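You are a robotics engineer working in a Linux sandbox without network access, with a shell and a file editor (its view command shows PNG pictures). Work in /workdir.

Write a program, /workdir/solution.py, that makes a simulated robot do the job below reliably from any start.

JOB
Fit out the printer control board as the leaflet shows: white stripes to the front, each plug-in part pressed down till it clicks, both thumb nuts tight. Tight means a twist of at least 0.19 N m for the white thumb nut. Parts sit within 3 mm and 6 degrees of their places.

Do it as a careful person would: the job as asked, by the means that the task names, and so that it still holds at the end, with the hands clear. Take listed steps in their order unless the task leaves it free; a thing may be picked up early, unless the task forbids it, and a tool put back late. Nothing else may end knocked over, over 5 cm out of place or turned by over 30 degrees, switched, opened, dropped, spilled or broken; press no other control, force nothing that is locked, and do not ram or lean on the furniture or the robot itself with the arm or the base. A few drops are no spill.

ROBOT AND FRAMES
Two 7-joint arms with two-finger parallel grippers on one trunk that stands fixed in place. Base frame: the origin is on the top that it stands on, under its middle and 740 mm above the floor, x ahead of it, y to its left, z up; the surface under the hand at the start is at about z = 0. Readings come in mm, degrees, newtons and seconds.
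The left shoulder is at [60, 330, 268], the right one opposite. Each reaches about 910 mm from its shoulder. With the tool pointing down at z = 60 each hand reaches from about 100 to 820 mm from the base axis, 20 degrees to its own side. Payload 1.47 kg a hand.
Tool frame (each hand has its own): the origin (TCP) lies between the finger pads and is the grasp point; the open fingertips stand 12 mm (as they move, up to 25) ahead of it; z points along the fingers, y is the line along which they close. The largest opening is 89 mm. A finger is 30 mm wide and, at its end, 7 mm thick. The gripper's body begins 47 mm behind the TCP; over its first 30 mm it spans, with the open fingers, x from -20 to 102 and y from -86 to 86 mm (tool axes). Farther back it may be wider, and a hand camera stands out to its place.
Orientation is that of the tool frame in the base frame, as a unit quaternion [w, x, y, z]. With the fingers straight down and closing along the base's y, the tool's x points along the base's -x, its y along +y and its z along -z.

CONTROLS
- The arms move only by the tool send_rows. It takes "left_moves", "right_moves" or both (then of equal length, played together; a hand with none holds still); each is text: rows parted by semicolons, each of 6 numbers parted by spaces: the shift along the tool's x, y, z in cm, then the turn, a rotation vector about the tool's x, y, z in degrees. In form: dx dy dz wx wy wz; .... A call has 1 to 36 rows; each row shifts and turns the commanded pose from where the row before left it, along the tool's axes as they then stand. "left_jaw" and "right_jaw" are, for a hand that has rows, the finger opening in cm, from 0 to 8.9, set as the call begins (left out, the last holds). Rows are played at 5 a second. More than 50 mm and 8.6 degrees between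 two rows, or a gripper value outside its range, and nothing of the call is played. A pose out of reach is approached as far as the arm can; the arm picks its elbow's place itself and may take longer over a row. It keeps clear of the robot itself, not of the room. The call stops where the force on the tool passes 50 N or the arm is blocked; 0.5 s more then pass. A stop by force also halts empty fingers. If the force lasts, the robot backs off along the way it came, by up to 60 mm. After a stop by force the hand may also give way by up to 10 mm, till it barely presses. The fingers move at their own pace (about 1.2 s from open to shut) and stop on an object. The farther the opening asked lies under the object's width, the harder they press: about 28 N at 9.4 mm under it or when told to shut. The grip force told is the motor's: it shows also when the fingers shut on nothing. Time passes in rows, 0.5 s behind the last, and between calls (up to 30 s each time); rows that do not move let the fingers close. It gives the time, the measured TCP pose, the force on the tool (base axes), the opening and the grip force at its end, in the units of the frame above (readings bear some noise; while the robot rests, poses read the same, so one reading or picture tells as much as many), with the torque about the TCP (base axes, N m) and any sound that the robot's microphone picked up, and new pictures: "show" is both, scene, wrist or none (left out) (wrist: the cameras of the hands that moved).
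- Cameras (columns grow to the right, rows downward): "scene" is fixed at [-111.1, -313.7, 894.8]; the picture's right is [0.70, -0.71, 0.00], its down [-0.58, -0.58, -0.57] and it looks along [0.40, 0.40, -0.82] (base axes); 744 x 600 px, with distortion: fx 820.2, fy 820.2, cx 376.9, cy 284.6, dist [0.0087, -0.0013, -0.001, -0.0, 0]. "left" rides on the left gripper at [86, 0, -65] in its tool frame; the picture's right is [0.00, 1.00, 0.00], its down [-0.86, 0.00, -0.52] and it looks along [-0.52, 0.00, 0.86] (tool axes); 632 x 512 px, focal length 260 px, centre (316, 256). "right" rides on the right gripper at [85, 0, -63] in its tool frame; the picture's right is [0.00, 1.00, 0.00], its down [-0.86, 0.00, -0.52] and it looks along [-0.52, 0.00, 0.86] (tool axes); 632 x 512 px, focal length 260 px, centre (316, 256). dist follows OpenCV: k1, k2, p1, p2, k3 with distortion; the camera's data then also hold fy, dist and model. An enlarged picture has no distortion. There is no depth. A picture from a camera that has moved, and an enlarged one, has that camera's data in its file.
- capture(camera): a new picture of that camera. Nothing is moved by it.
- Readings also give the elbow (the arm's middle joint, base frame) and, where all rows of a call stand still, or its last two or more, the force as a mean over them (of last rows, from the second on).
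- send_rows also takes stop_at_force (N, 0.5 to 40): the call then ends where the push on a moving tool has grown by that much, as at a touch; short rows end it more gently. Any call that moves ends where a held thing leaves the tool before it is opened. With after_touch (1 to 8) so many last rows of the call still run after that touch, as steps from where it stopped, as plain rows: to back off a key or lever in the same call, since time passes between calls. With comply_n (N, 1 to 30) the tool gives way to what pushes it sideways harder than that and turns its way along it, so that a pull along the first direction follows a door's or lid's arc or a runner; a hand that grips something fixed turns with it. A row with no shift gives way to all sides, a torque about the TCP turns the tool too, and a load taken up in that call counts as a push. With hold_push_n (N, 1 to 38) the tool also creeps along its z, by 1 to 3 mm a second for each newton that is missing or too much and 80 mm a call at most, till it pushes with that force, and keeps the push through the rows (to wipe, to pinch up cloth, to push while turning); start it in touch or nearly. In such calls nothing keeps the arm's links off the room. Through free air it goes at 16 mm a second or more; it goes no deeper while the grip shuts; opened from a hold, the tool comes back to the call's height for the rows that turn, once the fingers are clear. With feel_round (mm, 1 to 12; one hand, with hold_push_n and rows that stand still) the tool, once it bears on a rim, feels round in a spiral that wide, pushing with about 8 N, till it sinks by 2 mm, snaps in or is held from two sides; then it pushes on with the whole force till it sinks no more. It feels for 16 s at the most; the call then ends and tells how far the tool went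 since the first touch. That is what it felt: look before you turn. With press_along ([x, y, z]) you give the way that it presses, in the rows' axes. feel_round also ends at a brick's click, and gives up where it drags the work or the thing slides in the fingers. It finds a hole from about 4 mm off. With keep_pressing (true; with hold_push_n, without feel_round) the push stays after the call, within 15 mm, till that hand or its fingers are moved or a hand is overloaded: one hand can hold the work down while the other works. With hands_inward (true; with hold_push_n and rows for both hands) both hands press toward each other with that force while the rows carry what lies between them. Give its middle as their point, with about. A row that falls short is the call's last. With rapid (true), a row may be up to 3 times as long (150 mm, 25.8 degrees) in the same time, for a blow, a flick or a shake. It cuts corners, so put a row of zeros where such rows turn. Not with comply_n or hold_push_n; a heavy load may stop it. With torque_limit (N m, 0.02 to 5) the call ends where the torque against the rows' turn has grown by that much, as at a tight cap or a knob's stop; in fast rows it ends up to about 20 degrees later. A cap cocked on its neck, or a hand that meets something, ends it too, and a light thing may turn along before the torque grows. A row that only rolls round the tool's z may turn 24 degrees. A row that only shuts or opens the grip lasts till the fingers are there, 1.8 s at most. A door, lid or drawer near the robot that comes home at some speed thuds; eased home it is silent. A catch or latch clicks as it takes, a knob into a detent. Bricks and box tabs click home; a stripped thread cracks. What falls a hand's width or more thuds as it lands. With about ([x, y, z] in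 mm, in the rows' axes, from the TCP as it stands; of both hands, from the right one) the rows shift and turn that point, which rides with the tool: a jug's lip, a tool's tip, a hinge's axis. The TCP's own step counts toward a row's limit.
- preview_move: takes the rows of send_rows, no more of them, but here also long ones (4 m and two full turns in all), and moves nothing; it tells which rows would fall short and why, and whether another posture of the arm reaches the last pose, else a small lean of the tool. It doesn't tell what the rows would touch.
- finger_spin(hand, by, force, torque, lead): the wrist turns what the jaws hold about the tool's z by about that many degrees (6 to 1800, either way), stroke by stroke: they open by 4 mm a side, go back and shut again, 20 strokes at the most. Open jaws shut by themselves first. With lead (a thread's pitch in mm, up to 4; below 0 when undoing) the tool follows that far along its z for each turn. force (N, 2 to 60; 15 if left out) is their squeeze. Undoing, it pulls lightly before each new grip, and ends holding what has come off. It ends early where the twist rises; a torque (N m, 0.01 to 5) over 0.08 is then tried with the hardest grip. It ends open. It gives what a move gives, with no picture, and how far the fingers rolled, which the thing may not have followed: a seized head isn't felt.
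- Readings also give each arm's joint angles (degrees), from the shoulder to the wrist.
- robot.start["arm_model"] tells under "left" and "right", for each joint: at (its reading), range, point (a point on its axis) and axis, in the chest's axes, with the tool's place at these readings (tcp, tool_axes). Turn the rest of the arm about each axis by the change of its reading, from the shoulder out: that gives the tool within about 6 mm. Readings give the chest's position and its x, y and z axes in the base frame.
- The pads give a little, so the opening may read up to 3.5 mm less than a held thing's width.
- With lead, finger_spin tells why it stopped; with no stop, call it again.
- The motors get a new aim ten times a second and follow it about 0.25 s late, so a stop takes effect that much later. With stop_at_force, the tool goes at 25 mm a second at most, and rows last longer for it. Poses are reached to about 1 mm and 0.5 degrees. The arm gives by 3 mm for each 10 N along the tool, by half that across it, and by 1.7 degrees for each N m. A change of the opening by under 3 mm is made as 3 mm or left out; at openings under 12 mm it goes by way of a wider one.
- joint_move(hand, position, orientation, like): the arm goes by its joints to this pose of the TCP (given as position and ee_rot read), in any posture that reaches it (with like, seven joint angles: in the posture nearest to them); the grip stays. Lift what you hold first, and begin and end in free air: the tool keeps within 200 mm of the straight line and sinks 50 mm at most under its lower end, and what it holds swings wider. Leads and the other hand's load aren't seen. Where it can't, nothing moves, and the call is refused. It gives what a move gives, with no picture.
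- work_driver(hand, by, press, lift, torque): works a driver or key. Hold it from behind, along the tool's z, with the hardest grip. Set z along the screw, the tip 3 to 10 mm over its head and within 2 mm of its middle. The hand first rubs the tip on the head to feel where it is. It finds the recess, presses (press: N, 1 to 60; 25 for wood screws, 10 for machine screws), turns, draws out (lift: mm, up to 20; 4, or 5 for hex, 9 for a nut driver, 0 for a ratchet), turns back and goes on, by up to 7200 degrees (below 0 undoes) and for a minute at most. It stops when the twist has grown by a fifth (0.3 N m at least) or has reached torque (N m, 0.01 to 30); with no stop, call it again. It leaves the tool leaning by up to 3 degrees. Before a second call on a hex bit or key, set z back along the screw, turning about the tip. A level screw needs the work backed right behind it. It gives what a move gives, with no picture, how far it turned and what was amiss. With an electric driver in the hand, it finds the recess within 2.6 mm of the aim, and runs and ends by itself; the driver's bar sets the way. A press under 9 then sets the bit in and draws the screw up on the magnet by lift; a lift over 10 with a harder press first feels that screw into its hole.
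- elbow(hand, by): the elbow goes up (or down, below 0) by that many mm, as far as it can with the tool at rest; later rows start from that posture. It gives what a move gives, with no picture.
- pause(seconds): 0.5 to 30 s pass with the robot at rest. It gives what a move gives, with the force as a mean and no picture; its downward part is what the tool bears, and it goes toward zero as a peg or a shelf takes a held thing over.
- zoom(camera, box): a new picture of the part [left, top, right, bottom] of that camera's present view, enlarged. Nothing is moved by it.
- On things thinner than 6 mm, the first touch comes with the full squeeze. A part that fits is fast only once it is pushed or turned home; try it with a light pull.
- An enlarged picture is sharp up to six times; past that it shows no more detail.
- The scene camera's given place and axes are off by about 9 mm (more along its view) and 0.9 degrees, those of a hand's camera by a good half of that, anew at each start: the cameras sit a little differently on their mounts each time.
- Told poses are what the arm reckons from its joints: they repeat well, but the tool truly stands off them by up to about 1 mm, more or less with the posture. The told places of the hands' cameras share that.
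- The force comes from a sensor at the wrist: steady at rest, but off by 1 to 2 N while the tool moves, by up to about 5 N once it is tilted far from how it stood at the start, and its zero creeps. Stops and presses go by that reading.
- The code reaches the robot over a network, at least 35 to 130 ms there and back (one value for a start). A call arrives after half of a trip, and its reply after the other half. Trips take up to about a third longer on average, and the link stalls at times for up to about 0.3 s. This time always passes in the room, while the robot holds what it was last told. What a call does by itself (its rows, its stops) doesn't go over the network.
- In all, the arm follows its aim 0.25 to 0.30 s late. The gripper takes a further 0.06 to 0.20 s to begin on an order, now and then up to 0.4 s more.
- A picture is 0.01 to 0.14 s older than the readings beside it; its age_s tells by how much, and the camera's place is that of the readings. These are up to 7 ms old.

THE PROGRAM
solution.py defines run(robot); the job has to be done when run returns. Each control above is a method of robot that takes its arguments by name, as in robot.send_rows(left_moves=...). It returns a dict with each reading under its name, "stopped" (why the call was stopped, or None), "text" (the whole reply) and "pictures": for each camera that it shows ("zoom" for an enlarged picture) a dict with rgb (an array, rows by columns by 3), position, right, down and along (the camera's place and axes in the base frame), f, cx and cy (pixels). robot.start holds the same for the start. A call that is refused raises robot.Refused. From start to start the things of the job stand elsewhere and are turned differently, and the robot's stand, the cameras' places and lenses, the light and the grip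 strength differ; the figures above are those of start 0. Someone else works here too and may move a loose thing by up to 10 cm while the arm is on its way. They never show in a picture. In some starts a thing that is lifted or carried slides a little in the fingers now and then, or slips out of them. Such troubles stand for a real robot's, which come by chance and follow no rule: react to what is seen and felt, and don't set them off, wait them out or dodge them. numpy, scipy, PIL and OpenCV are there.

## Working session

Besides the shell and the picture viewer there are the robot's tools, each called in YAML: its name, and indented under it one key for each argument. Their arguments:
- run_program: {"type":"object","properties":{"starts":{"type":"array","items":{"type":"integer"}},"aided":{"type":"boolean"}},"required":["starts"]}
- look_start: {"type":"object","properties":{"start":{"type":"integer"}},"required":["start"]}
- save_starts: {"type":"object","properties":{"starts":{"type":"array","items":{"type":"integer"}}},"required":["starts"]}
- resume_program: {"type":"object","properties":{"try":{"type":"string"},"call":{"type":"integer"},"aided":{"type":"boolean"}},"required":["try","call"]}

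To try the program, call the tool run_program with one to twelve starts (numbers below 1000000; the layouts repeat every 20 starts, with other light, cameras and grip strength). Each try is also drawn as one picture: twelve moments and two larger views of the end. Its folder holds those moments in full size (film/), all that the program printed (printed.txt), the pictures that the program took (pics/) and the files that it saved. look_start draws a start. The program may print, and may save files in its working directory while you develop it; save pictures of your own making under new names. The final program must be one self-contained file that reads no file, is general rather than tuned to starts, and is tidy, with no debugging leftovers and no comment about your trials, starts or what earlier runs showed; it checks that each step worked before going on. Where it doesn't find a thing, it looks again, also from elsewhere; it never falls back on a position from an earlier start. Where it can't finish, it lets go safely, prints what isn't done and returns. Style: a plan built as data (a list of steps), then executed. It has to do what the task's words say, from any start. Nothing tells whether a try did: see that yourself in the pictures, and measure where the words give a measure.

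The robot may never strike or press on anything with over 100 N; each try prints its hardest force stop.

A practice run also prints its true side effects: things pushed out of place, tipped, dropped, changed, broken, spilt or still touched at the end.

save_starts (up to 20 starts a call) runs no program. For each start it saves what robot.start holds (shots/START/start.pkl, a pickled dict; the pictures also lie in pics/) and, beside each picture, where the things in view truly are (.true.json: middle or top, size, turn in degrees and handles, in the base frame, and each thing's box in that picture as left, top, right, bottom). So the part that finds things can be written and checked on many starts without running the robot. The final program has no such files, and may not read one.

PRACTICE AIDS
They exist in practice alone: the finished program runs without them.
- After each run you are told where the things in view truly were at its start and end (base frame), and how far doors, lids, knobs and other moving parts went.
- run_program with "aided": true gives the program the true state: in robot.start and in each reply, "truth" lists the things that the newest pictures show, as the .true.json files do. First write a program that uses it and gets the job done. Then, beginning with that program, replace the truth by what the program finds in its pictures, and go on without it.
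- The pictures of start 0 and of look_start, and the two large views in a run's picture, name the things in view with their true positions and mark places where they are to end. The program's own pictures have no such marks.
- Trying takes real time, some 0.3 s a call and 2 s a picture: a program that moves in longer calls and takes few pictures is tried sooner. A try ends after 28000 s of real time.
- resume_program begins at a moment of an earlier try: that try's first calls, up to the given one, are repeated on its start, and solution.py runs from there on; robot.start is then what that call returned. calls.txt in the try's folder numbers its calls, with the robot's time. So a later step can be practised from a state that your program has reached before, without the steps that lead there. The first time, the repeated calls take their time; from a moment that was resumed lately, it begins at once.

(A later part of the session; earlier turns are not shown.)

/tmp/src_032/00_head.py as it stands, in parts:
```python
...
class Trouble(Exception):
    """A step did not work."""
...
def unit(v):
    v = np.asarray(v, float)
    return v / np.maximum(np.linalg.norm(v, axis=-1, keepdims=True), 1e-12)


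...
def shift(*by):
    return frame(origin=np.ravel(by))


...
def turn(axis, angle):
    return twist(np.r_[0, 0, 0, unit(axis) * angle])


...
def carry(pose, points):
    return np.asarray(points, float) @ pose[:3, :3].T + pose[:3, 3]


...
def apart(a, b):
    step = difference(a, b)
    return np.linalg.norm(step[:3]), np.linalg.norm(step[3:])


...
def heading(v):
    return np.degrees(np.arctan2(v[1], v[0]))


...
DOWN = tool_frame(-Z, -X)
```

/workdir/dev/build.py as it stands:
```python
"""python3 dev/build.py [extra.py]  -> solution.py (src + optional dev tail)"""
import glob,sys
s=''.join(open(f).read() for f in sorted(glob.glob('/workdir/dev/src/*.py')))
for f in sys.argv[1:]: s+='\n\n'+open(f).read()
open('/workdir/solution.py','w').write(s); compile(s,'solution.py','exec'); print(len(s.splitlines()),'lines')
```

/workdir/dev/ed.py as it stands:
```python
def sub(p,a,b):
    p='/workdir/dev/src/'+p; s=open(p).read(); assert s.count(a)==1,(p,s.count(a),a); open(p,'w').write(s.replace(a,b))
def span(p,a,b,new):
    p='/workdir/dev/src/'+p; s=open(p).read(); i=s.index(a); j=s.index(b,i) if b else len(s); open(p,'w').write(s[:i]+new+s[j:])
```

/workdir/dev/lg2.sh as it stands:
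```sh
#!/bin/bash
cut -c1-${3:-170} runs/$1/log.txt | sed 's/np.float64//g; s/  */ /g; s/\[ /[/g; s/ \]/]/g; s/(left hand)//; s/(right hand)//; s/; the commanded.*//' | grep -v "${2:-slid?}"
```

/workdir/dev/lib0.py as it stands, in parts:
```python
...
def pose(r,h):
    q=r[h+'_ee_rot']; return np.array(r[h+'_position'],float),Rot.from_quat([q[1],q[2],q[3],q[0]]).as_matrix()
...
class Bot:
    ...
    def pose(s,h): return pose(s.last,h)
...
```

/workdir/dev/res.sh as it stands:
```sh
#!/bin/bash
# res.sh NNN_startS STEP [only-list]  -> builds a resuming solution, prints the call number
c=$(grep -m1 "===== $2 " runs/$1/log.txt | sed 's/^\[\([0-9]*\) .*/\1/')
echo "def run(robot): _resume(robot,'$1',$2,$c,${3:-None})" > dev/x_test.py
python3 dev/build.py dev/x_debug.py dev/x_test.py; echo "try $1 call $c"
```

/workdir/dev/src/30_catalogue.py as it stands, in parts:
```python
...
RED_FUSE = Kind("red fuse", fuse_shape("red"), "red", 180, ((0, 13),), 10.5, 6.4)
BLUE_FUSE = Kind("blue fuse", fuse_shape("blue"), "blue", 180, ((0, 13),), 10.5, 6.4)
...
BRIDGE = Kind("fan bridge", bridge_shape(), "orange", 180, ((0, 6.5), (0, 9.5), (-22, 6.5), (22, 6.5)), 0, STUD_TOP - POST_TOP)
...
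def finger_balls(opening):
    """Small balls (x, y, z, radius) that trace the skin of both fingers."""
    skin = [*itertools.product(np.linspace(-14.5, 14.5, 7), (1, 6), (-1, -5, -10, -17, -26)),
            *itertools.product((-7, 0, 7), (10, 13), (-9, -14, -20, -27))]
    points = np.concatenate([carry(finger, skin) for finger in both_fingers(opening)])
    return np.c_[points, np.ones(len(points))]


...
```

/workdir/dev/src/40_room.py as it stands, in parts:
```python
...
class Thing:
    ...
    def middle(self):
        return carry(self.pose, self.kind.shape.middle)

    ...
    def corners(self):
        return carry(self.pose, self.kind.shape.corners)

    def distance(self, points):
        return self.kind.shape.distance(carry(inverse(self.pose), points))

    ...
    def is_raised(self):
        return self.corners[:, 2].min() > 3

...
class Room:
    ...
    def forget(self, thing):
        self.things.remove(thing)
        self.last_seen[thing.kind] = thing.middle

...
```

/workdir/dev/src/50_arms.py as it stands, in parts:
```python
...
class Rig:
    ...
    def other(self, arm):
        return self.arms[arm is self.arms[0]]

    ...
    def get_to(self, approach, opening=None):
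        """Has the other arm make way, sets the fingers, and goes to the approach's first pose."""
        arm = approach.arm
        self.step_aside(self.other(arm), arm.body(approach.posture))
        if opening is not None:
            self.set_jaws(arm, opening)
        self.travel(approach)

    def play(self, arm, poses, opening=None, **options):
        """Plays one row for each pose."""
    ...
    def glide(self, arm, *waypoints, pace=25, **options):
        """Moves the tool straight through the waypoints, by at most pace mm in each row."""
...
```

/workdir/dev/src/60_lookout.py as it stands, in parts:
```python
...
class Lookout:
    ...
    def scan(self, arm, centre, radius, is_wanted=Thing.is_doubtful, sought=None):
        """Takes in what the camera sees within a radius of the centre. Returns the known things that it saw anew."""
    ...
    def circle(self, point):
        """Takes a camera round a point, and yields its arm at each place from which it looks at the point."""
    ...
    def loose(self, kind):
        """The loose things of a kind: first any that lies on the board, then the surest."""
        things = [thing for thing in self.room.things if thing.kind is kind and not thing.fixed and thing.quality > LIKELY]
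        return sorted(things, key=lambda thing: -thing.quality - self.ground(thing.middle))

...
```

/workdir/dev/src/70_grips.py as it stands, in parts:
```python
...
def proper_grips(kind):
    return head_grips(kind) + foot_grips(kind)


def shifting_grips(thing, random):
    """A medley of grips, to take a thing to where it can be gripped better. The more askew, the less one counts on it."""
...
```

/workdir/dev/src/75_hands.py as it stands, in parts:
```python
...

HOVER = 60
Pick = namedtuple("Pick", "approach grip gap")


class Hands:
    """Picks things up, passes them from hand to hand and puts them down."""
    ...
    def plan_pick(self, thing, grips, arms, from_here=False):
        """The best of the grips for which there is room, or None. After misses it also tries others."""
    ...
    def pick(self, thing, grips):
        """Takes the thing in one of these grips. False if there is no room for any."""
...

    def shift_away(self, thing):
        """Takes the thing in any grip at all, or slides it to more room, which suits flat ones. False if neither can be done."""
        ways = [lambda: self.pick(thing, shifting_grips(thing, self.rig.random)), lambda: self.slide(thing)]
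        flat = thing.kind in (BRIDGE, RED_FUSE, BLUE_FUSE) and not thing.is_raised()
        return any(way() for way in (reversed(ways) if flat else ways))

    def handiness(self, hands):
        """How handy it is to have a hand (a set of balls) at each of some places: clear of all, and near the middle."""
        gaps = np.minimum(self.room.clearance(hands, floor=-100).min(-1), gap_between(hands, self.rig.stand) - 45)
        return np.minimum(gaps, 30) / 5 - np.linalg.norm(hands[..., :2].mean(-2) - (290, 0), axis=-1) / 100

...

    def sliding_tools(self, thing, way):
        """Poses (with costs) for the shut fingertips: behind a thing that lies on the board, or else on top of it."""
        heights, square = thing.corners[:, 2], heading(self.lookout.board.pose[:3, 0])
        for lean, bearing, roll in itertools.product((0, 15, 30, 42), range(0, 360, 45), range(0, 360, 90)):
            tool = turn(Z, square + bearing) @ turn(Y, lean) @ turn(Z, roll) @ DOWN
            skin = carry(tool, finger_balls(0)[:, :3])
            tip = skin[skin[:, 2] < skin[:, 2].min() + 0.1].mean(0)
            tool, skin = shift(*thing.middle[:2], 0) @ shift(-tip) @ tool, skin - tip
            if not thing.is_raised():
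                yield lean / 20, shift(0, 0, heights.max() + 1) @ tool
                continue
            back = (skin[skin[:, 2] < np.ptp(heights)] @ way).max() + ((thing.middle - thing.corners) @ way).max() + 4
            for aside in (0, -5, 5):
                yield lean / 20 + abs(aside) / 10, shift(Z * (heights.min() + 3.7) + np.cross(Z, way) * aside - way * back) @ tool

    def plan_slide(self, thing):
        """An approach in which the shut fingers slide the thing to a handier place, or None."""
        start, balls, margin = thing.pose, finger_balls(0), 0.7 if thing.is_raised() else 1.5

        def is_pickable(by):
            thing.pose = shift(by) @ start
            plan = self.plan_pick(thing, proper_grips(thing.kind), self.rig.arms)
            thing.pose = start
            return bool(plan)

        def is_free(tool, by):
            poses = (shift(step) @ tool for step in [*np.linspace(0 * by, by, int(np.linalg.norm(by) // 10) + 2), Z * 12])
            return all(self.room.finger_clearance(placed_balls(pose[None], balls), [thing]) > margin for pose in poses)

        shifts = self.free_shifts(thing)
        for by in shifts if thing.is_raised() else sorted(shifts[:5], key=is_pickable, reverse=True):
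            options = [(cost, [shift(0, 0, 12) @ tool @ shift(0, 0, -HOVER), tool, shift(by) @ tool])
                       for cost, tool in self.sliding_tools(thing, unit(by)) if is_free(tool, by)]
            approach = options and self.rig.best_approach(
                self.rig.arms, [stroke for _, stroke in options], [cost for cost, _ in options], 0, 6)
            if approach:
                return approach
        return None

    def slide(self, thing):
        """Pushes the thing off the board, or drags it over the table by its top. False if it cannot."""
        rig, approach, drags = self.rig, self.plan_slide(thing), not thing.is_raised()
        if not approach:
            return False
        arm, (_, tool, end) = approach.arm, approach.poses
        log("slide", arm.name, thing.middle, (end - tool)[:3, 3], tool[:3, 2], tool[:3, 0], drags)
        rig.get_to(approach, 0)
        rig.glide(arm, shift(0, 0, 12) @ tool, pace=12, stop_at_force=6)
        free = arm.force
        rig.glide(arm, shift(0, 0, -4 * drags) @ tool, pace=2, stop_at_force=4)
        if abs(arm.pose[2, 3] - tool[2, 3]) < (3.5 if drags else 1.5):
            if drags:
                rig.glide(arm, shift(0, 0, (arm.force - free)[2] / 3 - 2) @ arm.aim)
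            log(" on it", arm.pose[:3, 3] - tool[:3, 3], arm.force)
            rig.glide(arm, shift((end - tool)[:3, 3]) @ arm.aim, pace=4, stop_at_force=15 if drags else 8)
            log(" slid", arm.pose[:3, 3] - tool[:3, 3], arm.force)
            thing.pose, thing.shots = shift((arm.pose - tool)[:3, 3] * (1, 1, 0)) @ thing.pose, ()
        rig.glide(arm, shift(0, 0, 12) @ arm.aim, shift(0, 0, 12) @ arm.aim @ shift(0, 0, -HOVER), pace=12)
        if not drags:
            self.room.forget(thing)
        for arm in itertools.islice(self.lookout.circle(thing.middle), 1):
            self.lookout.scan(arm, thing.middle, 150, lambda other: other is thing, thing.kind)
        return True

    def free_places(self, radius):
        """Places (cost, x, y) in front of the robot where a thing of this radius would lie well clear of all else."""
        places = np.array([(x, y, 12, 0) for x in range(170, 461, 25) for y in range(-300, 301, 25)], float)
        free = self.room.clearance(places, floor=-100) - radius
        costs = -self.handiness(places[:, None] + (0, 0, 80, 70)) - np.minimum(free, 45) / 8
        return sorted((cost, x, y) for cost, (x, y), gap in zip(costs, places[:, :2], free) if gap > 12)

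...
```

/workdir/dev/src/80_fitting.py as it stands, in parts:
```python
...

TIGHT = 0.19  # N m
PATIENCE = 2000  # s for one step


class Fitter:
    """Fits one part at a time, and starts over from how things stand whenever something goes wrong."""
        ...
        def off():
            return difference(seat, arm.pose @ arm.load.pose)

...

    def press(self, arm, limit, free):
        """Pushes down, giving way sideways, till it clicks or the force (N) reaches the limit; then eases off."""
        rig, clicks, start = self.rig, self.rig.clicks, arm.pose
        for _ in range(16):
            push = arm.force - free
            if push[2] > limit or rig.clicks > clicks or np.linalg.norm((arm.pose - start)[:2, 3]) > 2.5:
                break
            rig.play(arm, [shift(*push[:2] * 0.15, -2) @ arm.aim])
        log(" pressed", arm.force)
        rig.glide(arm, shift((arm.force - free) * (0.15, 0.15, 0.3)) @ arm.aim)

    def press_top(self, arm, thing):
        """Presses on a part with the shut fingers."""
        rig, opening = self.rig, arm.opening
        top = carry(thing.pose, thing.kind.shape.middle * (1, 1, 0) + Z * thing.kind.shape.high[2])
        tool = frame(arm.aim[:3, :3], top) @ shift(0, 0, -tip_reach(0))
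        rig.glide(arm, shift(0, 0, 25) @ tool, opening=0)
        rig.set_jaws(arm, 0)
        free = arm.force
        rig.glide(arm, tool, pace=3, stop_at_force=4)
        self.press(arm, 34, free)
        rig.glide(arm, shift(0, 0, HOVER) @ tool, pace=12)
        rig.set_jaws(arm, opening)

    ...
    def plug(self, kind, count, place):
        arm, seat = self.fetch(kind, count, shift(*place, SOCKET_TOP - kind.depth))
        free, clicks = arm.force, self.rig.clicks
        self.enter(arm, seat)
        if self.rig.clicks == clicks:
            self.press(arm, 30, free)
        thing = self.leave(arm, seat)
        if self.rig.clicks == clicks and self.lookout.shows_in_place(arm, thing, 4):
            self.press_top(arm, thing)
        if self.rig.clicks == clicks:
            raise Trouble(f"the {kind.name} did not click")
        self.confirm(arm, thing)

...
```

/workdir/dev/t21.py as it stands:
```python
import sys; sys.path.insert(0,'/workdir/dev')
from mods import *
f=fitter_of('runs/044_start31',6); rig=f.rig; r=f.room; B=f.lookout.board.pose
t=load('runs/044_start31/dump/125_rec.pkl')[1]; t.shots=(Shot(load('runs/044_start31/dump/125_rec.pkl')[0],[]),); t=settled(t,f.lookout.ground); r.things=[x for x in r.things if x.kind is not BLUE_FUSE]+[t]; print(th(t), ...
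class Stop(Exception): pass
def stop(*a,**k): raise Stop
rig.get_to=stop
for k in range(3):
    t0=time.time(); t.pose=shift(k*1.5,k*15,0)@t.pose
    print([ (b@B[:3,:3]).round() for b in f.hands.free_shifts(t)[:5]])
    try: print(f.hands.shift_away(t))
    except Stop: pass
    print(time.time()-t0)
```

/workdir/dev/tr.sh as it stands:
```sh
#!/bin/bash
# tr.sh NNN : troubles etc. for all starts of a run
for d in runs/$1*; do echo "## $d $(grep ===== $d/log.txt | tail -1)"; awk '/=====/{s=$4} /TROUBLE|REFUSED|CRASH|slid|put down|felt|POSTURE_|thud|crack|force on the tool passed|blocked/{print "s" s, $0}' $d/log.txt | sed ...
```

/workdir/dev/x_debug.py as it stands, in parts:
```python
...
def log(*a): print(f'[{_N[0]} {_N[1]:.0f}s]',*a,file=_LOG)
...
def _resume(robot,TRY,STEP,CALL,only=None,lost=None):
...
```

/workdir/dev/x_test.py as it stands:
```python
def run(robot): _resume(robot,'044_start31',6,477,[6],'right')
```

```bash
cd /workdir; awk '/===== 9 /,/===== 10 /' runs/048_start36/log.txt | grep -v " rec " | sed 's/np.float64//g; s/  */ /g' | cut -c1-220 | tail -14; for d in runs/048*; do echo $d $(grep "left at" $d/log.txt | sed 's/.*left at \[ *//; s/\].*//' | awk '{printf "%s ", $3}'); done; dev/tr.sh 048 110 | grep -v "slid?\|felt"
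```

```text
[631 980s] closed 18.0 [ 0.3 -0.6 0.2] [0.04 0.47 0.1 0.11 0.12 0.15]
[633 982s] twins [(1.0, 472), (0.72, 383)]
[633 982s] load 130 [-0.15 -0. -0.12 0. 0.25 -0. ] [ 0.09 0.43 -0.01] 1.0
[640 993s] load 131 [-0.14 -0. -0.02 -0. 0.76 0. ] [-0. 0.02 0.06] [-0.46 0.06 -0.07] 0.67
[641 994s] above [0.22 0.59 8.72 0.28 0.13 0.04]
[642 996s] in? [ 0.37 0.64 6.32 0.36 0.05 -0.04] [ 0.2 -3.6 7.2]
[644 997s] load 132 [-0.02 -0. -0.03 0. 0.02 0. ] [0. 0.03 0.07] [-0.55 0.13 -0.11] 0.72
[645 998s] above [0.75 0.14 8.6 0.2 0.07 0.04]
[646 1000s] in? [0.55 0.94 6.59 0.36 0.07 0.04] [ 0.1 -3.5 6.9]
[647 1016s] reply send_rows None | the right tool went since the first touch: [-0.9, -0.3, -4.5] / heard: snap
[647 1016s] felt [ 0.83 -0.05 1.79 0.36 0.39 -0.28] [ 2.8 -1. 7.8]
[647 1016s] left at [ 0.83 -0.05 1.79 0.36 0.39 -0.28] [ 2.8 -1. 7.8]
[650 1020s] in place 133 [ 0.33 -0.11 1.5 -0.29 0.3 0.07] [(0.83, 582), (0.42, 441)]
[650 1020s] ===== 10 fan bridge cpu 246 real 1022
runs/048_start34 0.03 -0.09 0.81 0.57 1.01 -0.72 0.39 -0. 0.56 0.39 0.68 0.27 -0.64
runs/048_start35 0.53 0.44 0.48 0.55 0.44 0.72 -0.51 0.04 1. 1.18 -0.04 -0.71 0.21
runs/048_start36 0.47 0.13 0.91 0.03 -0.32 0.5 0.68 0.29 0.16 1.79 0.33 -0.31 -0.63
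runs/048_start37 0.86 -0.47 0.59 0.11 0.14 -0.62 -0.37 -0.21 0.28 0.86 -0.11 -0.52 -0.23
runs/048_start38 0.57 1.19 0.74 0.89 0.57 -0.32 0.58 0.37 0.67 1.66 0.09 0.06 -0.29
runs/048_start39 1.09 1.11 0.87 0.19 0.74 -0.57 0.92 0.12 0.62 0.17 0.27 -1.13 -1.13
## runs/048_start34 [1009 1924s] ===== 15 END cpu 457 real 1700
s0 [127 181s] put down left [159.02 -125. 9.81]
s0 [152 248s] put down right [195. 64.02 9.81]
s3 [320 499s] put down right [270. 285.98 9.81]
s3 [322 502s] TROUBLE the purple driver slipped out of the fingers
s3 [340 531s] TROUBLE the fingers did not get a proper hold of the purple driver
s3 [346 538s] TROUBLE the purple driver does not lie where and as it did
s3 [364 577s] put down right [280.98 275. 9.81]
s8 [620 976s] put down right [183.35 99.99 6.25]
s8 [661 1034s] TROUBLE the narrow terminal block has slid in the fingers
s8 [673 1064s] TROUBLE the narrow terminal block has slid in the fingers
s10 [734 1173s] TROUBLE the fan bridge slipped out of the fingers
s11 [774 1224s] TROUBLE the thumb nut does not lie where and as it did
s11 [807 1280s] TROUBLE the thumb nut slipped out of the fingers
s13 [882 1556s] put down left [437.6 -100. 13.78]
s13 [898 1588s] reply joint_move stopped (left hand): the held thing left the tool; the commanded pose is now 
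s13 [898 1588s] TROUBLE the thumb nut slipped out of the fingers
s13 [949 1682s] put down right [202.4 100. 13.78]
s13 [953 1687s] TROUBLE the thumb nut slipped out of the fingers
## runs/048_start35 [916 1750s] ===== 15 END cpu 411 real 1625
s0 [148 198s] TROUBLE the green driver has slid in the fingers
s1 [191 286s] put down right [227.76 167.24 9.81]
s1 [196 296s] REFUSED joint_move it found no way there; nothing moved right [64 18 17 121 -36 42 -118] [16 -38
s1 [213 330s] TROUBLE the right arm finds no free way
s1 [246 407s] put down right [277.76 207.76 9.81]
s1 [280 462s] TROUBLE the green driver lies otherwise in the fingers than it seemed
s1 [281 466s] put down right [227.76 182.76 10.26]
s1 [329 534s] TROUBLE the green driver has slid in the fingers
s4 [472 758s] put down right [287.24 167.24 9.81]
s6 [612 963s] TROUBLE the blue fuse has slid in the fingers
s7 [662 1078s] put down left [336.76 183.24 6.54]
## runs/048_start36 [770 1481s] ===== 15 END cpu 265 real 1279
s1 [174 269s] put down right [405.98 225. 9.81]
s3 [313 466s] TROUBLE the purple driver has slid in the fingers
s4 [361 562s] put down right [187.24 92.24 9.81]
s9 [618 959s] put down right [195. 100. 0.3]
## runs/048_start37 [784 1475s] ===== 15 END cpu 265 real 1302
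s4 [347 498s] TROUBLE the purple driver has slid in the fingers
s8 [544 826s] put down right [178.24 116.77 6.25]
s9 [604 912s] TROUBLE the radio module slipped out of the fingers
s10 [653 984s] slide left [470.18 29.06 7.4] [-27.07 46.72 0.] [0. 0. -1.] [-0.71 -0.71 0.] True
s10 [659 1003s] slid [-25.58 45.34 0.04] [0.5 -0.7 2.6]
## runs/048_start38 [1569 3115s] ===== 15 END cpu 793 real 2490
s2 [231 390s] put down right [170. -135.98 9.81]
s3 [319 516s] TROUBLE the purple driver has slid in the fingers
s5 [390 617s] slide left [470.42 -41.13 2.6] [-72.75 -41.99 0.] [0.18 0.18 -0.97] [-0.68 -0.68 -0.26] True
s5 [396 637s] slid [-71.19 -43.15 -0.81] [1.3 0.6 3.2]
s5 [413 667s] TROUBLE the red fuse slipped out of the fingers
s5 [451 717s] slide left [427.66 83.45 2.6] [-0.01 -126. 0.] [0. 0. -1.] [-1. 0. 0.] True
s5 [457 746s] slid [0.54 -125.45 -1.06] [0.5 1.2 4.7]
s5 [497 820s] slide right [427.05 -35.22 2.6] [30. -0. 0.] [0. 0. -1.] [-0.71 0.71 0.] True
s5 [503 850s] slid [30.75 1.32 -1.16] [-1.1 0.3 3.2]
s7 [628 1085s] put down right [283.35 275. 13.22]
s10 [764 1314s] slide left [467.87 124.29 7.4] [-32.6 121.71 0.] [0. 0. -1.] [-0.71 -0.71 0.] True
s10 [770 1341s] slid [-31.67 122.21 -2.26] [0.4 -0.3 -0.9]
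s10 [783 1354s] slide left [467.55 126.61 7.4] [-32.6 121.71 0.] [0. 0. -1.] [-0.71 -0.71 0.] True
s10 [789 1382s] slid [-31.95 122.69 -2.46] [0.4 -0.4 -1.]
s10 [802 1397s] slide left [467.64 127.11 7.4] [-32.6 121.71 0.] [0. 0. -1.] [-0.71 -0.71 0.] True
s10 [808 1424s] slid [-31.14 122.09 -1.96] [0.3 -0.3 -1.1]
s10 [821 1439s] slide left [467.56 127.15 7.4] [-32.6 121.71 0.] [0. 0. -1.] [-0.71 -0.71 0.] True
s10 [827 1466s] slid [-31.26 122.45 -1.86] [0.2 -0.1 -1.]
s10 [840 1481s] slide left [468.17 126.87 7.4] [-32.6 121.71 0.] [0. 0. -1.] [-0.71 -0.71 0.] True
s10 [846 1508s] slid [-31.37 121.93 -2.16] [0.3 0. -1.]
s10 [859 1523s] slide left [467.66 126.51 7.4] [-32.6 121.71 0.] [0. 0. -1.] [-0.71 -0.71 0.] True
s10 [865 1550s] slid [-31.86 122.39 -1.96] [0.1 -0.1 -0.9]
s10 [878 1565s] slide left [468.2 127.18 7.4] [-32.6 121.71 0.] [0. 0. -1.] [-0.71 -0.71 0.] True
s10 [884 1592s] slid [-31.5 122.52 -2.76] [0.1 0.1 -1.1]
s10 [897 1606s] slide left [468.02 126.62 7.4] [-32.6 121.71 0.] [0. 0. -1.] [-0.71 -0.71 0.] True
s10 [903 1633s] slid [-31.22 121.78 -2.26] [0.2 0.2 -1.2]
s10 [908 1639s] TROUBLE no good hold of a fan bridge was to be had
s10 [928 1664s] slide left [466.22 127.99 7.4] [-32.6 121.71 0.] [0. 0. -1.] [0. 1. 0.] True
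s10 [934 1691s] slid [-32.32 121.91 -2.36] [0. 0.2 -0.9]
s10 [962 1727s] slide left [466.14 127.72 7.4] [-31.05 115.91 0.] [0. 0. -1.] [0. 1. 0.] True
s10 [968 1754s] slid [-29.44 117.08 -2.36] [-0.1 0.5 -0.9]
s10 [996 1790s] slide left [466.43 127.64 7.4] [-31.05 115.91 0.] [0. 0. -1.] [0. 1. 0.] True
s10 [1002 1817s] slid [-29.83 117.36 -1.96] [0.1 0.3 -0.7]
s10 [1033 1860s] slide left [466.93 127.37 7.4] [-31.05 115.91 0.] [0. 0. -1.] [-0.71 -0.71 0.] True
s10 [1039 1886s] slid [-31.83 116.73 -2.26] [0. 0.4 -0.8]
s10 [1066 1921s] slide left [467.12 127.09 7.4] [-31.05 115.91 0.] [0. 0. -1.] [-0.71 -0.71 0.] True
s10 [1072 1946s] slid [-32.12 116.41 -1.96] [-0.2 0.4 -0.8]
s10 [1099 1982s] slide left [467.44 127.08 7.4] [-31.05 115.91 0.] [0. 0. -1.] [-0.71 -0.71 0.] True
s10 [1105 2005s] slid [-13.24 47.12 -0.46] [-1.7 1.3 4.9]
s10 [1130 2033s] slide left [467.23 128.01 7.4] [-31.05 115.91 0.] [0. 0. -1.] [0. 1. 0.] True
s10 [1136 2059s] slid [-29.83 117.49 -1.96] [-0.3 0.6 -0.8]
s10 [1167 2101s] slide left [468.43 127.2 7.4] [-31.05 115.91 0.] [0. 0. -1.] [-0.71 -0.71 0.] True
s10 [1173 2126s] slid [-31.33 116.7 -1.96] [-0.3 0.6 -0.4]
s10 [1178 2132s] TROUBLE no good hold of a fan bridge was to be had
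s10 [1187 2141s] slide left [468.49 127.48 7.4] [-31.05 115.91 0.] [0. 0. -1.] [-0.71 -0.71 0.] True
s10 [1193 2166s] slid [-31.29 116.42 -1.76] [-0.2 0.5 -0.8]
s10 [1207 2181s] slide left [469.25 127.61 7.4] [-31.05 115.91 0.] [0. 0. -1.] [-0.71 -0.71 0.] True
s10 [1213 2205s] slid [-31.75 116.69 -2.16] [-0.3 0.5 -0.8]
s10 [1226 2220s] slide left [469.68 127.54 7.4] [-31.05 115.91 0.] [0. 0. -1.] [-0.71 -0.71 0.] True
s10 [1232 2244s] slid [-31.98 116.46 -2.16] [-0.3 0.4 -0.7]
s10 [1246 2257s] slide left [470.06 127.18 7.4] [-31.05 115.91 0.] [0. 0. -1.] [-0.71 -0.71 0.] True
s10 [1252 2282s] slid [-31.86 116.42 -2.06] [-0.1 0.5 -0.5]
s10 [1265 2294s] slide left [471.08 127.06 7.4] [-36. 62.36 0.] [0. 0. -1.] [-0.71 -0.71 0.] True
s10 [1271 2316s] slid [-37.18 62.24 -2.66] [-0.4 0.4 -0.7]
s10 [1285 2329s] slide left [471.1 127.41 7.4] [-36. 62.36 0.] [0. 0. -1.] [-0.71 -0.71 0.] True
s10 [1291 2351s] slid [-35.1 63.49 -2.16] [-0.4 0.7 -0.6]
s10 [1305 2364s] slide left [470.5 127.37 7.4] [-31.05 115.91 0.] [0. 0. -1.] [-0.71 -0.71 0.] True
s10 [1311 2389s] slid [-31.8 117.13 -2.16] [-0.9 0.6 -0.7]
s10 [1324 2403s] slide left [471.79 127.37 7.4] [-36. 62.36 0.] [0. 0. -1.] [-0.71 -0.71 0.] True
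s10 [1330 2425s] slid [-36.79 62.33 -2.66] [-0.8 0.5 -0.9]
s10 [1338 2430s] TROUBLE no good hold of a fan bridge was to be had
s10 [1339 2436s] slide left [471.24 127.18 7.4] [-31.05 115.91 0.] [0. 0. -1.] [-0.71 -0.71 0.] True
s10 [1345 2460s] slid [-31.84 116.62 -2.36] [-0.8 0.7 -0.6]
s10 [1358 2473s] slide left [471.79 127.15 7.4] [-31.05 115.91 0.] [0. 0. -1.] [-0.71 -0.71 0.] True
s10 [1364 2499s] slid [-32.09 116.85 -2.16] [-1. 0.8 -0.5]
s10 [1378 2514s] slide left [473.25 127.32 7.4] [-36. 62.36 0.] [0. 0. -1.] [-0.71 -0.71 0.] True
s10 [1384 2536s] slid [-36.75 62.38 -2.16] [-1.2 0.8 -0.5]
s10 [1400 2552s] slide left [470.94 126.42 7.4] [-31.05 115.91 0.] [0. 0. -1.] [-0.71 -0.71 0.] True
s10 [1406 2577s] slid [-31.74 116.48 -2.46] [-1.2 0.9 -0.4]
s10 [1420 2590s] slide left [472.58 127.09 7.4] [-31.05 115.91 0.] [0. 0. -1.] [-0.71 -0.71 0.] True
s10 [1426 2615s] slid [-31.48 116.71 -2.86] [-1. 0.9 -0.4]
s10 [1440 2630s] slide left [473.21 127.34 7.4] [-21. -36.37 0.] [0. 0. -1.] [-0.71 -0.71 0.] True
s10 [1446 2649s] slid [-20.01 -36.84 -0.56] [-1. 1.8 3.8]
## runs/048_start39 [837 1592s] ===== 15 END cpu 321 real 1417
s2 [225 349s] put down left [187.24 -107.76 9.81]
s5 [384 564s] slide right [269.29 57.55 2.6] [-55.24 -55.07 0.] [0. 0. -1.] [0.71 0.71 0.] True
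s5 [390 586s] slid [-54.09 -54.35 -0.26] [0.2 0.6 4.5]
s7 [504 782s] put down left [203.24 -91.76 6.54]
s8 [593 904s] TROUBLE the narrow terminal block lies askew in the fingers
s8 [595 922s] put down left [195.01 -100.01 0.3]
s9 [641 998s] TROUBLE the fingers did not get a proper hold of the radio module
s9 [647 1005s] TROUBLE the radio module does not lie where and as it did
s10 [697 1095s] slide left [481.03 52.08 7.4] [-27.79 104.36 0.] [0. 0. -1.] [-0.71 -0.71 0.] True
s10 [703 1120s] slid [-27.93 104.12 0.04] [0.1 -3.7 6.1]
```

```bash
cd /workdir; grep -n "^\[7[6-8][0-9] " runs/048_start38/log.txt | sed 's/np.float64//g; s/  */ /g' | cut -c1-170 | head -24; ls runs/048_start38/film; ls runs/048_start38/pics | sed -n '1,3p'; ls runs/048_start38/pics | wc -l
```

```text
362:[760 1310s] rec 194 3 [468. 125.] -> fan bridge [467.2 125.2 7.4] up[0. 0. 1.] q0.78
363:[764 1314s] rec 195 3 [467. 125.] -> fan bridge [467.9 124.3 7.4] up[0. 0. 1.] q0.81
364:[764 1314s] slide left [467.87 124.29 7.4 ] [-32.6 121.71 0. ] [ 0. 0. -1.] [-0.71 -0.71 0. ] True
365:[768 1333s] reply send_rows stopped in row 9 (left hand): the force on the tool changed by as much as was asked; the commanded pose now lies on the row's line, as far
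366:[769 1334s] on it [ 0.63 -0.09 -0.46] [ 0.2 -0.7 2.8]
367:[770 1341s] slid [-31.67 122.21 -2.26] [ 0.4 -0.3 -0.9]
368:[775 1347s] rec 196 1 [465. 129.] -> fan bridge [467.2 127.1 7.4] up[-0. 0. 1.] q0.87
369:[779 1350s] rec 197 2 [467. 127.] -> fan bridge [465.3 127.3 7.4] up[0. 0. 1.] q0.85
370:[783 1354s] rec 198 3 [465. 127.] -> fan bridge [467.6 126.6 7.4] up[-0. 0. 1.] q0.86
371:[783 1354s] slide left [467.55 126.61 7.4 ] [-32.6 121.71 0. ] [ 0. 0. -1.] [-0.71 -0.71 0. ] True
372:[787 1374s] reply send_rows stopped in row 9 (left hand): the force on the tool changed by as much as was asked; the commanded pose now lies on the row's line, as far
373:[788 1375s] on it [ 0.65 -0.21 -0.46] [ 0. -0.5 2.7]
374:[789 1382s] slid [-31.95 122.69 -2.46] [ 0.4 -0.4 -1. ]
00_0s.png
01_83s.png
02_147s.png
03_300s.png
04_482s.png
05_830s.png
06_1028s.png
07_1409s.png
08_1754s.png
09_2395s.png
10_2802s.png
11_3119s.png
000_left.json
000_left.png
000_right.json
1002
```

```bash
cd /workdir; ls runs/048_start38/pics | grep -v json | awk -F_ '$1>=755 && $1<=790' | tr '\n' ' '; ls runs/048_start38/pics | tail -3; python3 dev/show.py 048_start38 195 196 198 | tail -1
```

```text
757_zoom.png 758_zoom.png 764_zoom.png 765_zoom.png 770_zoom.png 773_zoom.png 774_zoom.png 785_zoom.png 789_right.png 790_zoom.png 990_left.png
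991_zoom.json
991_zoom.png
```

View /workdir/view/a.png

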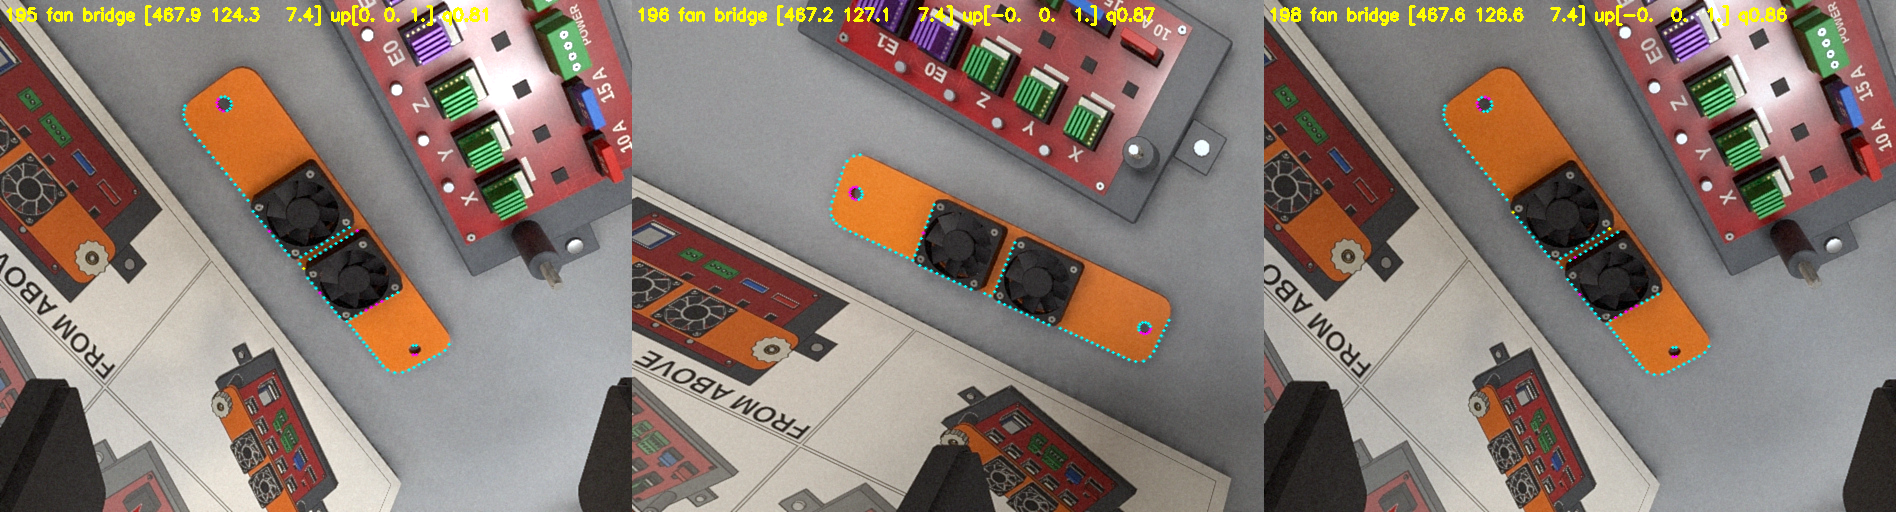

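```bash
cd /workdir; python3 - <<'E'
import sys; sys.path.insert(0,'dev')
from ed import *
span('75_hands.py','    def slide(self','    def free_places','''    def slide(self, thing):
        """Pushes the thing off the board, or drags it over the table by its top. False if there is no room for that."""
        rig, approach, drags, start = self.rig, self.plan_slide(thing), not thing.is_raised(), thing.middle
        if not approach:
            return False
        arm, (_, tool, end) = approach.arm, approach.poses
        log("slide", arm.name, thing.middle, (end - tool)[:3, 3], tool[:3, 2], tool[:3, 0], drags)
        rig.get_to(approach, 0)
        rig.glide(arm, shift(0, 0, 12) @ tool, pace=12, stop_at_force=6)
        free, legs = arm.force, int(apart(tool, end)[0] // 20) + 1
        rig.glide(arm, shift(0, 0, -4 * drags) @ tool, pace=2, stop_at_force=4)
        for leg in [0 * Z] * 2 * drags + [(end - tool)[:3, 3] / legs] * legs:
            log(" on it", arm.pose[:3, 3] - tool[:3, 3], arm.force - free)
            sink = drags * (DRAG_FORCE - (arm.force - free)[2]) / 3.5
            astray = abs(arm.pose[2, 3] - tool[2, 3]) > (3.5 if drags else 1.5)
            if astray or rig.glide(arm, shift(leg - Z * sink) @ arm.aim, pace=4, stop_at_force=15 if drags else 8)["stopped"]:
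                break
        thing.pose, thing.shots = shift((arm.pose - tool)[:3, 3] * (1, 1, 0)) @ thing.pose, ()
        rig.glide(arm, shift(0, 0, 14) @ arm.aim, shift(0, 0, 14) @ arm.aim @ shift(0, 0, -HOVER), pace=12)
        if not drags:
            self.room.forget(thing)
        for arm in itertools.islice(self.lookout.circle(thing.middle), 1):
            self.lookout.scan(arm, thing.middle, 150, lambda other: other is thing, thing.kind)
        if any(np.linalg.norm(other.middle - start) < 5 for other in self.lookout.loose(thing.kind)):
            raise Trouble(f"the {thing.kind.name} did not slide")
        return True

''')
sub('75_hands.py','HOVER = 60\n','HOVER = 60\nDRAG_FORCE = 8  # N\n')
span('75_hands.py','        def is_pickable','        def is_free','''        def promise(by):
            thing.pose = shift(by) @ start
            plan = self.plan_pick(thing, proper_grips(thing.kind), self.rig.arms)
            thing.pose = start
            return bool(plan) + min(self.misses, 2) * self.rig.random.random()

''')
sub('75_hands.py','key=is_pickable','key=promise')
sub('75_hands.py','''        flat = thing.kind in (BRIDGE, RED_FUSE, BLUE_FUSE) and not thing.is_raised()
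        return any(way() for way in (reversed(ways) if flat else ways))''','''        flat = thing.kind in (BRIDGE, RED_FUSE, BLUE_FUSE) and not thing.is_raised()
        return any(way() for way in (reversed(ways) if flat and self.misses % 3 < 2 else ways))''')
span('80_fitting.py','    def press(self','    def press_top','''    def press(self, arm, limit, free):
        """Pushes down, giving way sideways, till it clicks or the force (N) reaches the limit; then eases off."""
        rig, clicks, start = self.rig, self.rig.clicks, arm.pose
        for _ in range(16):
            push = arm.force - free
            if push[2] > (HOME_FORCE if rig.clicks > clicks else limit) or np.linalg.norm((arm.pose - start)[:2, 3]) > 2.5:
                break
            rig.play(arm, [shift(*push[:2] * 0.15, -2) @ arm.aim])
        log(" pressed", arm.force)
        rig.glide(arm, shift((arm.force - free) * (0.15, 0.15, 0.3)) @ arm.aim)

''')
sub('80_fitting.py','till it clicks or the force (N) reaches the limit; then eases off."""','till the force (N) reaches the limit or a part has clicked home; then eases off."""')
sub('80_fitting.py','''        if self.rig.clicks == clicks:
            self.press(arm, 30, free)
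''','''        self.press(arm, HOME_FORCE if self.rig.clicks > clicks else 30, free)
''')
sub('80_fitting.py','TIGHT = 0.19  # N m\n','TIGHT = 0.19  # N m\nHOME_FORCE = 12  # N, to push a part right down after its click\n')
E
dev/res.sh 048_start38 10 "[10]"
```

```text
2310 lines
try 048_start38 call 752
```

resume_program:
  try: "048_start38"
  call: 752

```text
start 38: the program ran to its end; ended at 1438 s after 89 calls; force stops 0; side effects: none; picture: runs/049_start38/film.png
truly, at the start (base frame, mm): orange fan bridge middle [468.0, 124.0, 8.0], turned -86.0 degrees; green motor driver middle [282.0, 179.0, 7.0], turned 97.0 degrees; green motor driver middle [371.0, 308.0, 7.0], turned -25.0 degrees; green motor driver middle [212.0, 127.0, 7.0], turned 57.0 degrees; purple motor driver middle [240.0, 65.0, 7.0], turned 173.0 degrees; purple motor driver middle [440.0, 268.0, 7.0], turned 154.0 degrees; blue radio module middle [142.0, 97.0, 7.0], turned -23.0 degrees; red fuse middle [471.0, -42.0, 3.0], turned -84.0 degrees; blue fuse middle [500.0, -153.0, 3.0], turned -152.0 degrees; wide terminal block middle [367.0, -38.0, 10.0], turned 50.0 degrees; narrow terminal block middle [262.0, 128.0, 6.0], turned 26.0 degrees; white thumb nut middle [371.0, -95.0, 8.0], turned -110.0 degrees; white thumb nut middle [425.0, -159.0, 8.0], turned -81.0 degrees; white plug holder middle [290.0, -120.0, 5.0], turned -90.0 degrees; clogged drive shaft middle [305.0, -330.0, 39.0], turned -90.0 degrees; orange shaft holder middle [305.0, -330.0, 8.0], turned -90.0 degrees
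truly, at the end (base frame, mm): orange fan bridge middle [375.0, 80.0, 54.0], turned -90.0 degrees; green motor driver middle [375.0, 80.0, 27.0], turned -90.0 degrees; green motor driver middle [375.0, 136.0, 27.0], turned -89.0 degrees; green motor driver middle [375.0, 108.0, 27.0], turned -90.0 degrees; purple motor driver middle [375.0, 24.0, 27.0], turned -90.0 degrees; purple motor driver middle [375.0, 52.0, 27.0], turned -90.0 degrees; blue radio module middle [328.0, 20.0, 23.0], turned -91.0 degrees; red fuse middle [328.0, 143.0, 24.0], turned -90.0 degrees; blue fuse middle [328.0, 113.0, 25.0], turned 90.0 degrees; wide terminal block middle [328.0, 83.0, 25.0], turned -90.0 degrees; narrow terminal block middle [328.0, 56.0, 25.0], turned -90.0 degrees; white thumb nut middle [371.0, -95.0, 8.0], turned -110.0 degrees; white thumb nut middle [425.0, -159.0, 8.0], turned -81.0 degrees; teal filament spool middle [365.0, 435.0, 84.0], turned 0.0 degrees; black thumb nut middle [290.0, -438.0, 64.0], turned -90.0 degrees; small white gear middle [331.0, -500.0, 67.0], turned 0.0 degrees
ok
```

```bash
cd /workdir; dev/lg2.sh 049_start38 "slid?\|load" 130 | head -40; dev/res.sh 048_start36 9 "[9]"
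```

```text
[752 0s] ===== 10 fan bridge cpu 1 real 535
[760 1310s] rec 001 1 [468. 125.] -> fan bridge [467.7 124.7 7.4] up[-0. 0. 1.] q0.86
[764 1315s] rec 002 2 [468. 125.] -> fan bridge [467.3 124.4 7.4] up[-0. 0. 1.] q0.85
[764 1315s] slide left [467.25 124.39 7.4] [-32.6 121.71 0.] [0. 0. -1.] [-0.71 -0.71 0.] True
[768 1333s] reply send_rows stopped in row 9 : the force on the tool changed by as much as was asked
[768 1333s] on it [0.55 -0.29 -0.26] [-0.3 0.2 0.6]
[769 1334s] on it [0.65 -0.29 -0.26] [-0.4 -0.4 3.3]
[770 1335s] on it [0.65 -0.19 -0.36] [-1.4 0.1 5.6]
[771 1336s] on it [-3.15 14.41 -0.36] [0. -4. 6.4]
[772 1338s] on it [-7.35 32.31 -0.16] [0.2 -4.4 7.1]
[773 1340s] reply send_rows stopped in row 4 : the force on the tool changed by as much as was asked
[778 1346s] rec 003 1 [458. 163.] -> fan bridge [467.5 126.2 7.4] up[0. 0. 1.] q0.87
[779 1346s] rec 004 1 [501. 67.] -> radio module [505.7 55.4 7.2] up[-0. 0. -1.] q0.13
[780 1346s] rec 005 1 [441. 63.] -> radio module [423.8 67.8 7.2] up[0. -0. -1.] q0.00
[780 1346s] TROUBLE the fan bridge did not slide
[785 1353s] rec 006 2 [468. 126.] -> fan bridge [468.2 125.9 7.4] up[-0. -0. 1.] q0.86
[789 1357s] rec 007 3 [468. 126.] -> fan bridge [468. 126.1 7.4] up[0. 0. 1.] q0.85
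[796 1368s] rec 008 3 [468. 126.] -> fan bridge [467.9 126.3 7.4] up[0. 0. 1.] q0.82
[803 1378s] rec 009 3 [468. 126.] -> fan bridge [467.9 125.9 7.4] up[0. 0. 1.] q0.77
[803 1378s] slide left [467.93 125.85 7.4] [-16.97 -16.97 0.] [0. 0. -1.] [-0.71 -0.71 0.] True
[807 1394s] reply send_rows stopped in row 9 : the force on the tool changed by as much as was asked
[807 1394s] on it [0.27 0.35 -0.56] [-0.3 0.1 0.3]
[808 1394s] on it [0.67 0.05 -0.56] [-1.3 0.4 4.]
[809 1395s] on it [0.77 -0.05 -0.56] [-1.3 0. 5.7]
[810 1397s] on it [-5.53 -8.75 -0.46] [1.5 1.7 6.]
[816 1404s] rec 010 1 [454. 108.] -> fan bridge [451.3 108.8 7.4] up[0. 0. 1.] q0.89
[821 1411s] rec 011 2 [451. 109.] -> fan bridge [451.5 108.6 7.4] up[0. 0. 1.] q0.89
[821 1411s] pick left [22. -0. 30.81 0. 180. 0.] [39.8 213.] 6
[824 1417s] closed 40.0 [-0.2 0.1 -0.1] [-0.64 0.06 0.11 -0.08 -0.08 -0.1]
[832 1427s] above [0.58 -0.39 19.44 -0.07 0.24 -0.03]
[833 1429s] in? [-0.07 -0.04 13.81 0.01 0.15 -0.03] [0.5 -0.1 -1.5]
[836 1432s] pressed [-0.9 0.8 3.6]
[837 1433s] left at [0.62 0.56 0.11 0.01 0.15 -0.03] [0.5 -0.2 -0.6]
[840 1436s] in place 015 [-0.39 -0.06 -0.02 -0.08 0.2 -0.] [(0.72, 8722)]
[840 1436s] ===== 11 thumb nut cpu 30 real 623
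2310 lines
try 048_start36 call 596
```

```bash
cd /workdir; python3 - <<'E'
import sys; sys.path.insert(0,'dev')
from ed import *
span('75_hands.py','    def shift_away','    def handiness','''    def shift_away(self, thing):
        """Drags the thing, takes it in any grip at all, or pushes it; after a miss, in another order. False if none will do."""
        ways = [lambda: not thing.is_raised() and self.slide(thing, drags=True),
                lambda: self.pick(thing, shifting_grips(thing, self.rig.random)),
                lambda: self.slide(thing, drags=False)]
        first = (self.misses + (thing.kind not in (BRIDGE, RED_FUSE, BLUE_FUSE))) % len(ways)
        return any(way() for way in ways[first:] + ways[:first])

''')
span('75_hands.py','    def sliding_tools','    def plan_slide','''    def sliding_tools(self, thing, way, drags):
        """Poses, with their costs, that set the shut fingertips on top of a thing or behind it."""
        heights, square = thing.corners[:, 2], heading(self.lookout.board.pose[:3, 0])
        spot = np.r_[thing.middle[:2], heights.max() + 1 if drags else heights.min() + 3.7]
        backs = np.outer(np.arange(0, thing.kind.shape.radius + 50, 2), -way)
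        for lean, bearing, roll in itertools.product((0, 15, 30, 42), range(0, 360, 45), range(0, 360, 90)):
            tool = turn(Z, square + bearing) @ turn(Y, lean) @ turn(Z, roll) @ DOWN
            skin = carry(tool, finger_balls(0)[:, :3])
            tip = skin[skin[:, 2] < skin[:, 2].min() + 0.1].mean(0)
            for aside in (0,) if drags else (0, -5, 5):
                place = spot - tip + np.cross(Z, way) * aside
                if not drags:
                    place += next((back for back in backs if thing.distance(skin + place + back).min() > 4), backs[-1])
                yield lean / 20 + abs(aside) / 10, shift(place) @ tool

''')
sub('75_hands.py','def plan_slide(self, thing):','def plan_slide(self, thing, drags):')
sub('75_hands.py','0.7 if thing.is_raised() else 1.5','1.5 if drags else 0.7')
sub('75_hands.py','self.sliding_tools(thing, unit(by))','self.sliding_tools(thing, unit(by), drags)')
sub('75_hands.py','''    def slide(self, thing):
        """Pushes the thing off the board, or drags it over the table by its top. False if there is no room for that."""
        rig, approach, drags, start = self.rig, self.plan_slide(thing), not thing.is_raised(), thing.middle
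''','''    def slide(self, thing, drags):
        """Drags the thing by its top, or pushes it from behind. False if there is no room for that."""
        rig, approach, start = self.rig, self.plan_slide(thing, drags), thing.middle
''')
E
python3 dev/t21.py; cat > dev/x_test.py <<'E'
_persist=Fitter.persist
def _shift_away(self,thing): return self.slide(thing,False)
Hands.shift_away=_shift_away
def run(robot): _resume(robot,'048_start38',10,752,[10])
E
python3 dev/build.py dev/x_debug.py dev/x_test.py
```

```text
blue fuse [301.5  70.5  14.3] up[ 0.  1. -0.] q0.65 [-40.85  -3.29  15.04]
[array([-72.,  -0.,   0.]), array([-75., -20.,   0.])]
slide right [301.51  70.52  14.31] [ 0.03 72.    0.  ] [ 0.26 -0.   -0.97] [0. 1. 0.] False
5.795546770095825
[array([-54.,  -0.,   0.]), array([-58., -16.,   0.]), array([-57., -33.,   0.]), array([ -0., -66.,  -0.]), array([-17., -64.,  -0.])]
slide right [303.01  85.52  14.31] [ 0.03 54.    0.  ] [ 0.26 -0.   -0.97] [0. 1. 0.] False
5.567770004272461
[array([-24.,  -0.,   0.]), array([-23.,  -6.,   0.]), array([-21., -12.,   0.]), array([-21., -21.,   0.]), array([-21., -36.,   0.])]
2.9188244342803955
2315 lines
```

resume_program:
  try: "048_start38"
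  call: 752

```text
start 38: the program ran to its end; ended at 1388 s after 53 calls; force stops 0; side effects: none; picture: runs/050_start38/film.png
truly, at the start (base frame, mm): orange fan bridge middle [468.0, 124.0, 8.0], turned -86.0 degrees; green motor driver middle [282.0, 179.0, 7.0], turned 97.0 degrees; green motor driver middle [371.0, 308.0, 7.0], turned -25.0 degrees; green motor driver middle [212.0, 127.0, 7.0], turned 57.0 degrees; purple motor driver middle [240.0, 65.0, 7.0], turned 173.0 degrees; purple motor driver middle [440.0, 268.0, 7.0], turned 154.0 degrees; blue radio module middle [142.0, 97.0, 7.0], turned -23.0 degrees; red fuse middle [471.0, -42.0, 3.0], turned -84.0 degrees; blue fuse middle [500.0, -153.0, 3.0], turned -152.0 degrees; wide terminal block middle [367.0, -38.0, 10.0], turned 50.0 degrees; narrow terminal block middle [262.0, 128.0, 6.0], turned 26.0 degrees; white thumb nut middle [371.0, -95.0, 8.0], turned -110.0 degrees; white thumb nut middle [425.0, -159.0, 8.0], turned -81.0 degrees; white plug holder middle [290.0, -120.0, 5.0], turned -90.0 degrees; clogged drive shaft middle [305.0, -330.0, 39.0], turned -90.0 degrees; orange shaft holder middle [305.0, -330.0, 8.0], turned -90.0 degrees
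truly, at the end (base frame, mm): orange fan bridge middle [375.0, 79.0, 54.0], turned -90.0 degrees; green motor driver middle [375.0, 80.0, 27.0], turned -90.0 degrees; green motor driver middle [375.0, 136.0, 27.0], turned -89.0 degrees; green motor driver middle [375.0, 108.0, 27.0], turned -90.0 degrees; purple motor driver middle [375.0, 24.0, 27.0], turned -90.0 degrees; purple motor driver middle [375.0, 52.0, 27.0], turned -90.0 degrees; blue radio module middle [328.0, 20.0, 23.0], turned -91.0 degrees; red fuse middle [328.0, 143.0, 24.0], turned -90.0 degrees; blue fuse middle [328.0, 113.0, 25.0], turned 90.0 degrees; wide terminal block middle [328.0, 83.0, 25.0], turned -90.0 degrees; narrow terminal block middle [328.0, 56.0, 25.0], turned -90.0 degrees; white thumb nut middle [371.0, -95.0, 8.0], turned -110.0 degrees; white thumb nut middle [425.0, -159.0, 8.0], turned -81.0 degrees; teal filament spool middle [365.0, 435.0, 84.0], turned 0.0 degrees; black thumb nut middle [290.0, -438.0, 64.0], turned -90.0 degrees; small white gear middle [331.0, -500.0, 67.0], turned 0.0 degrees
ok
```

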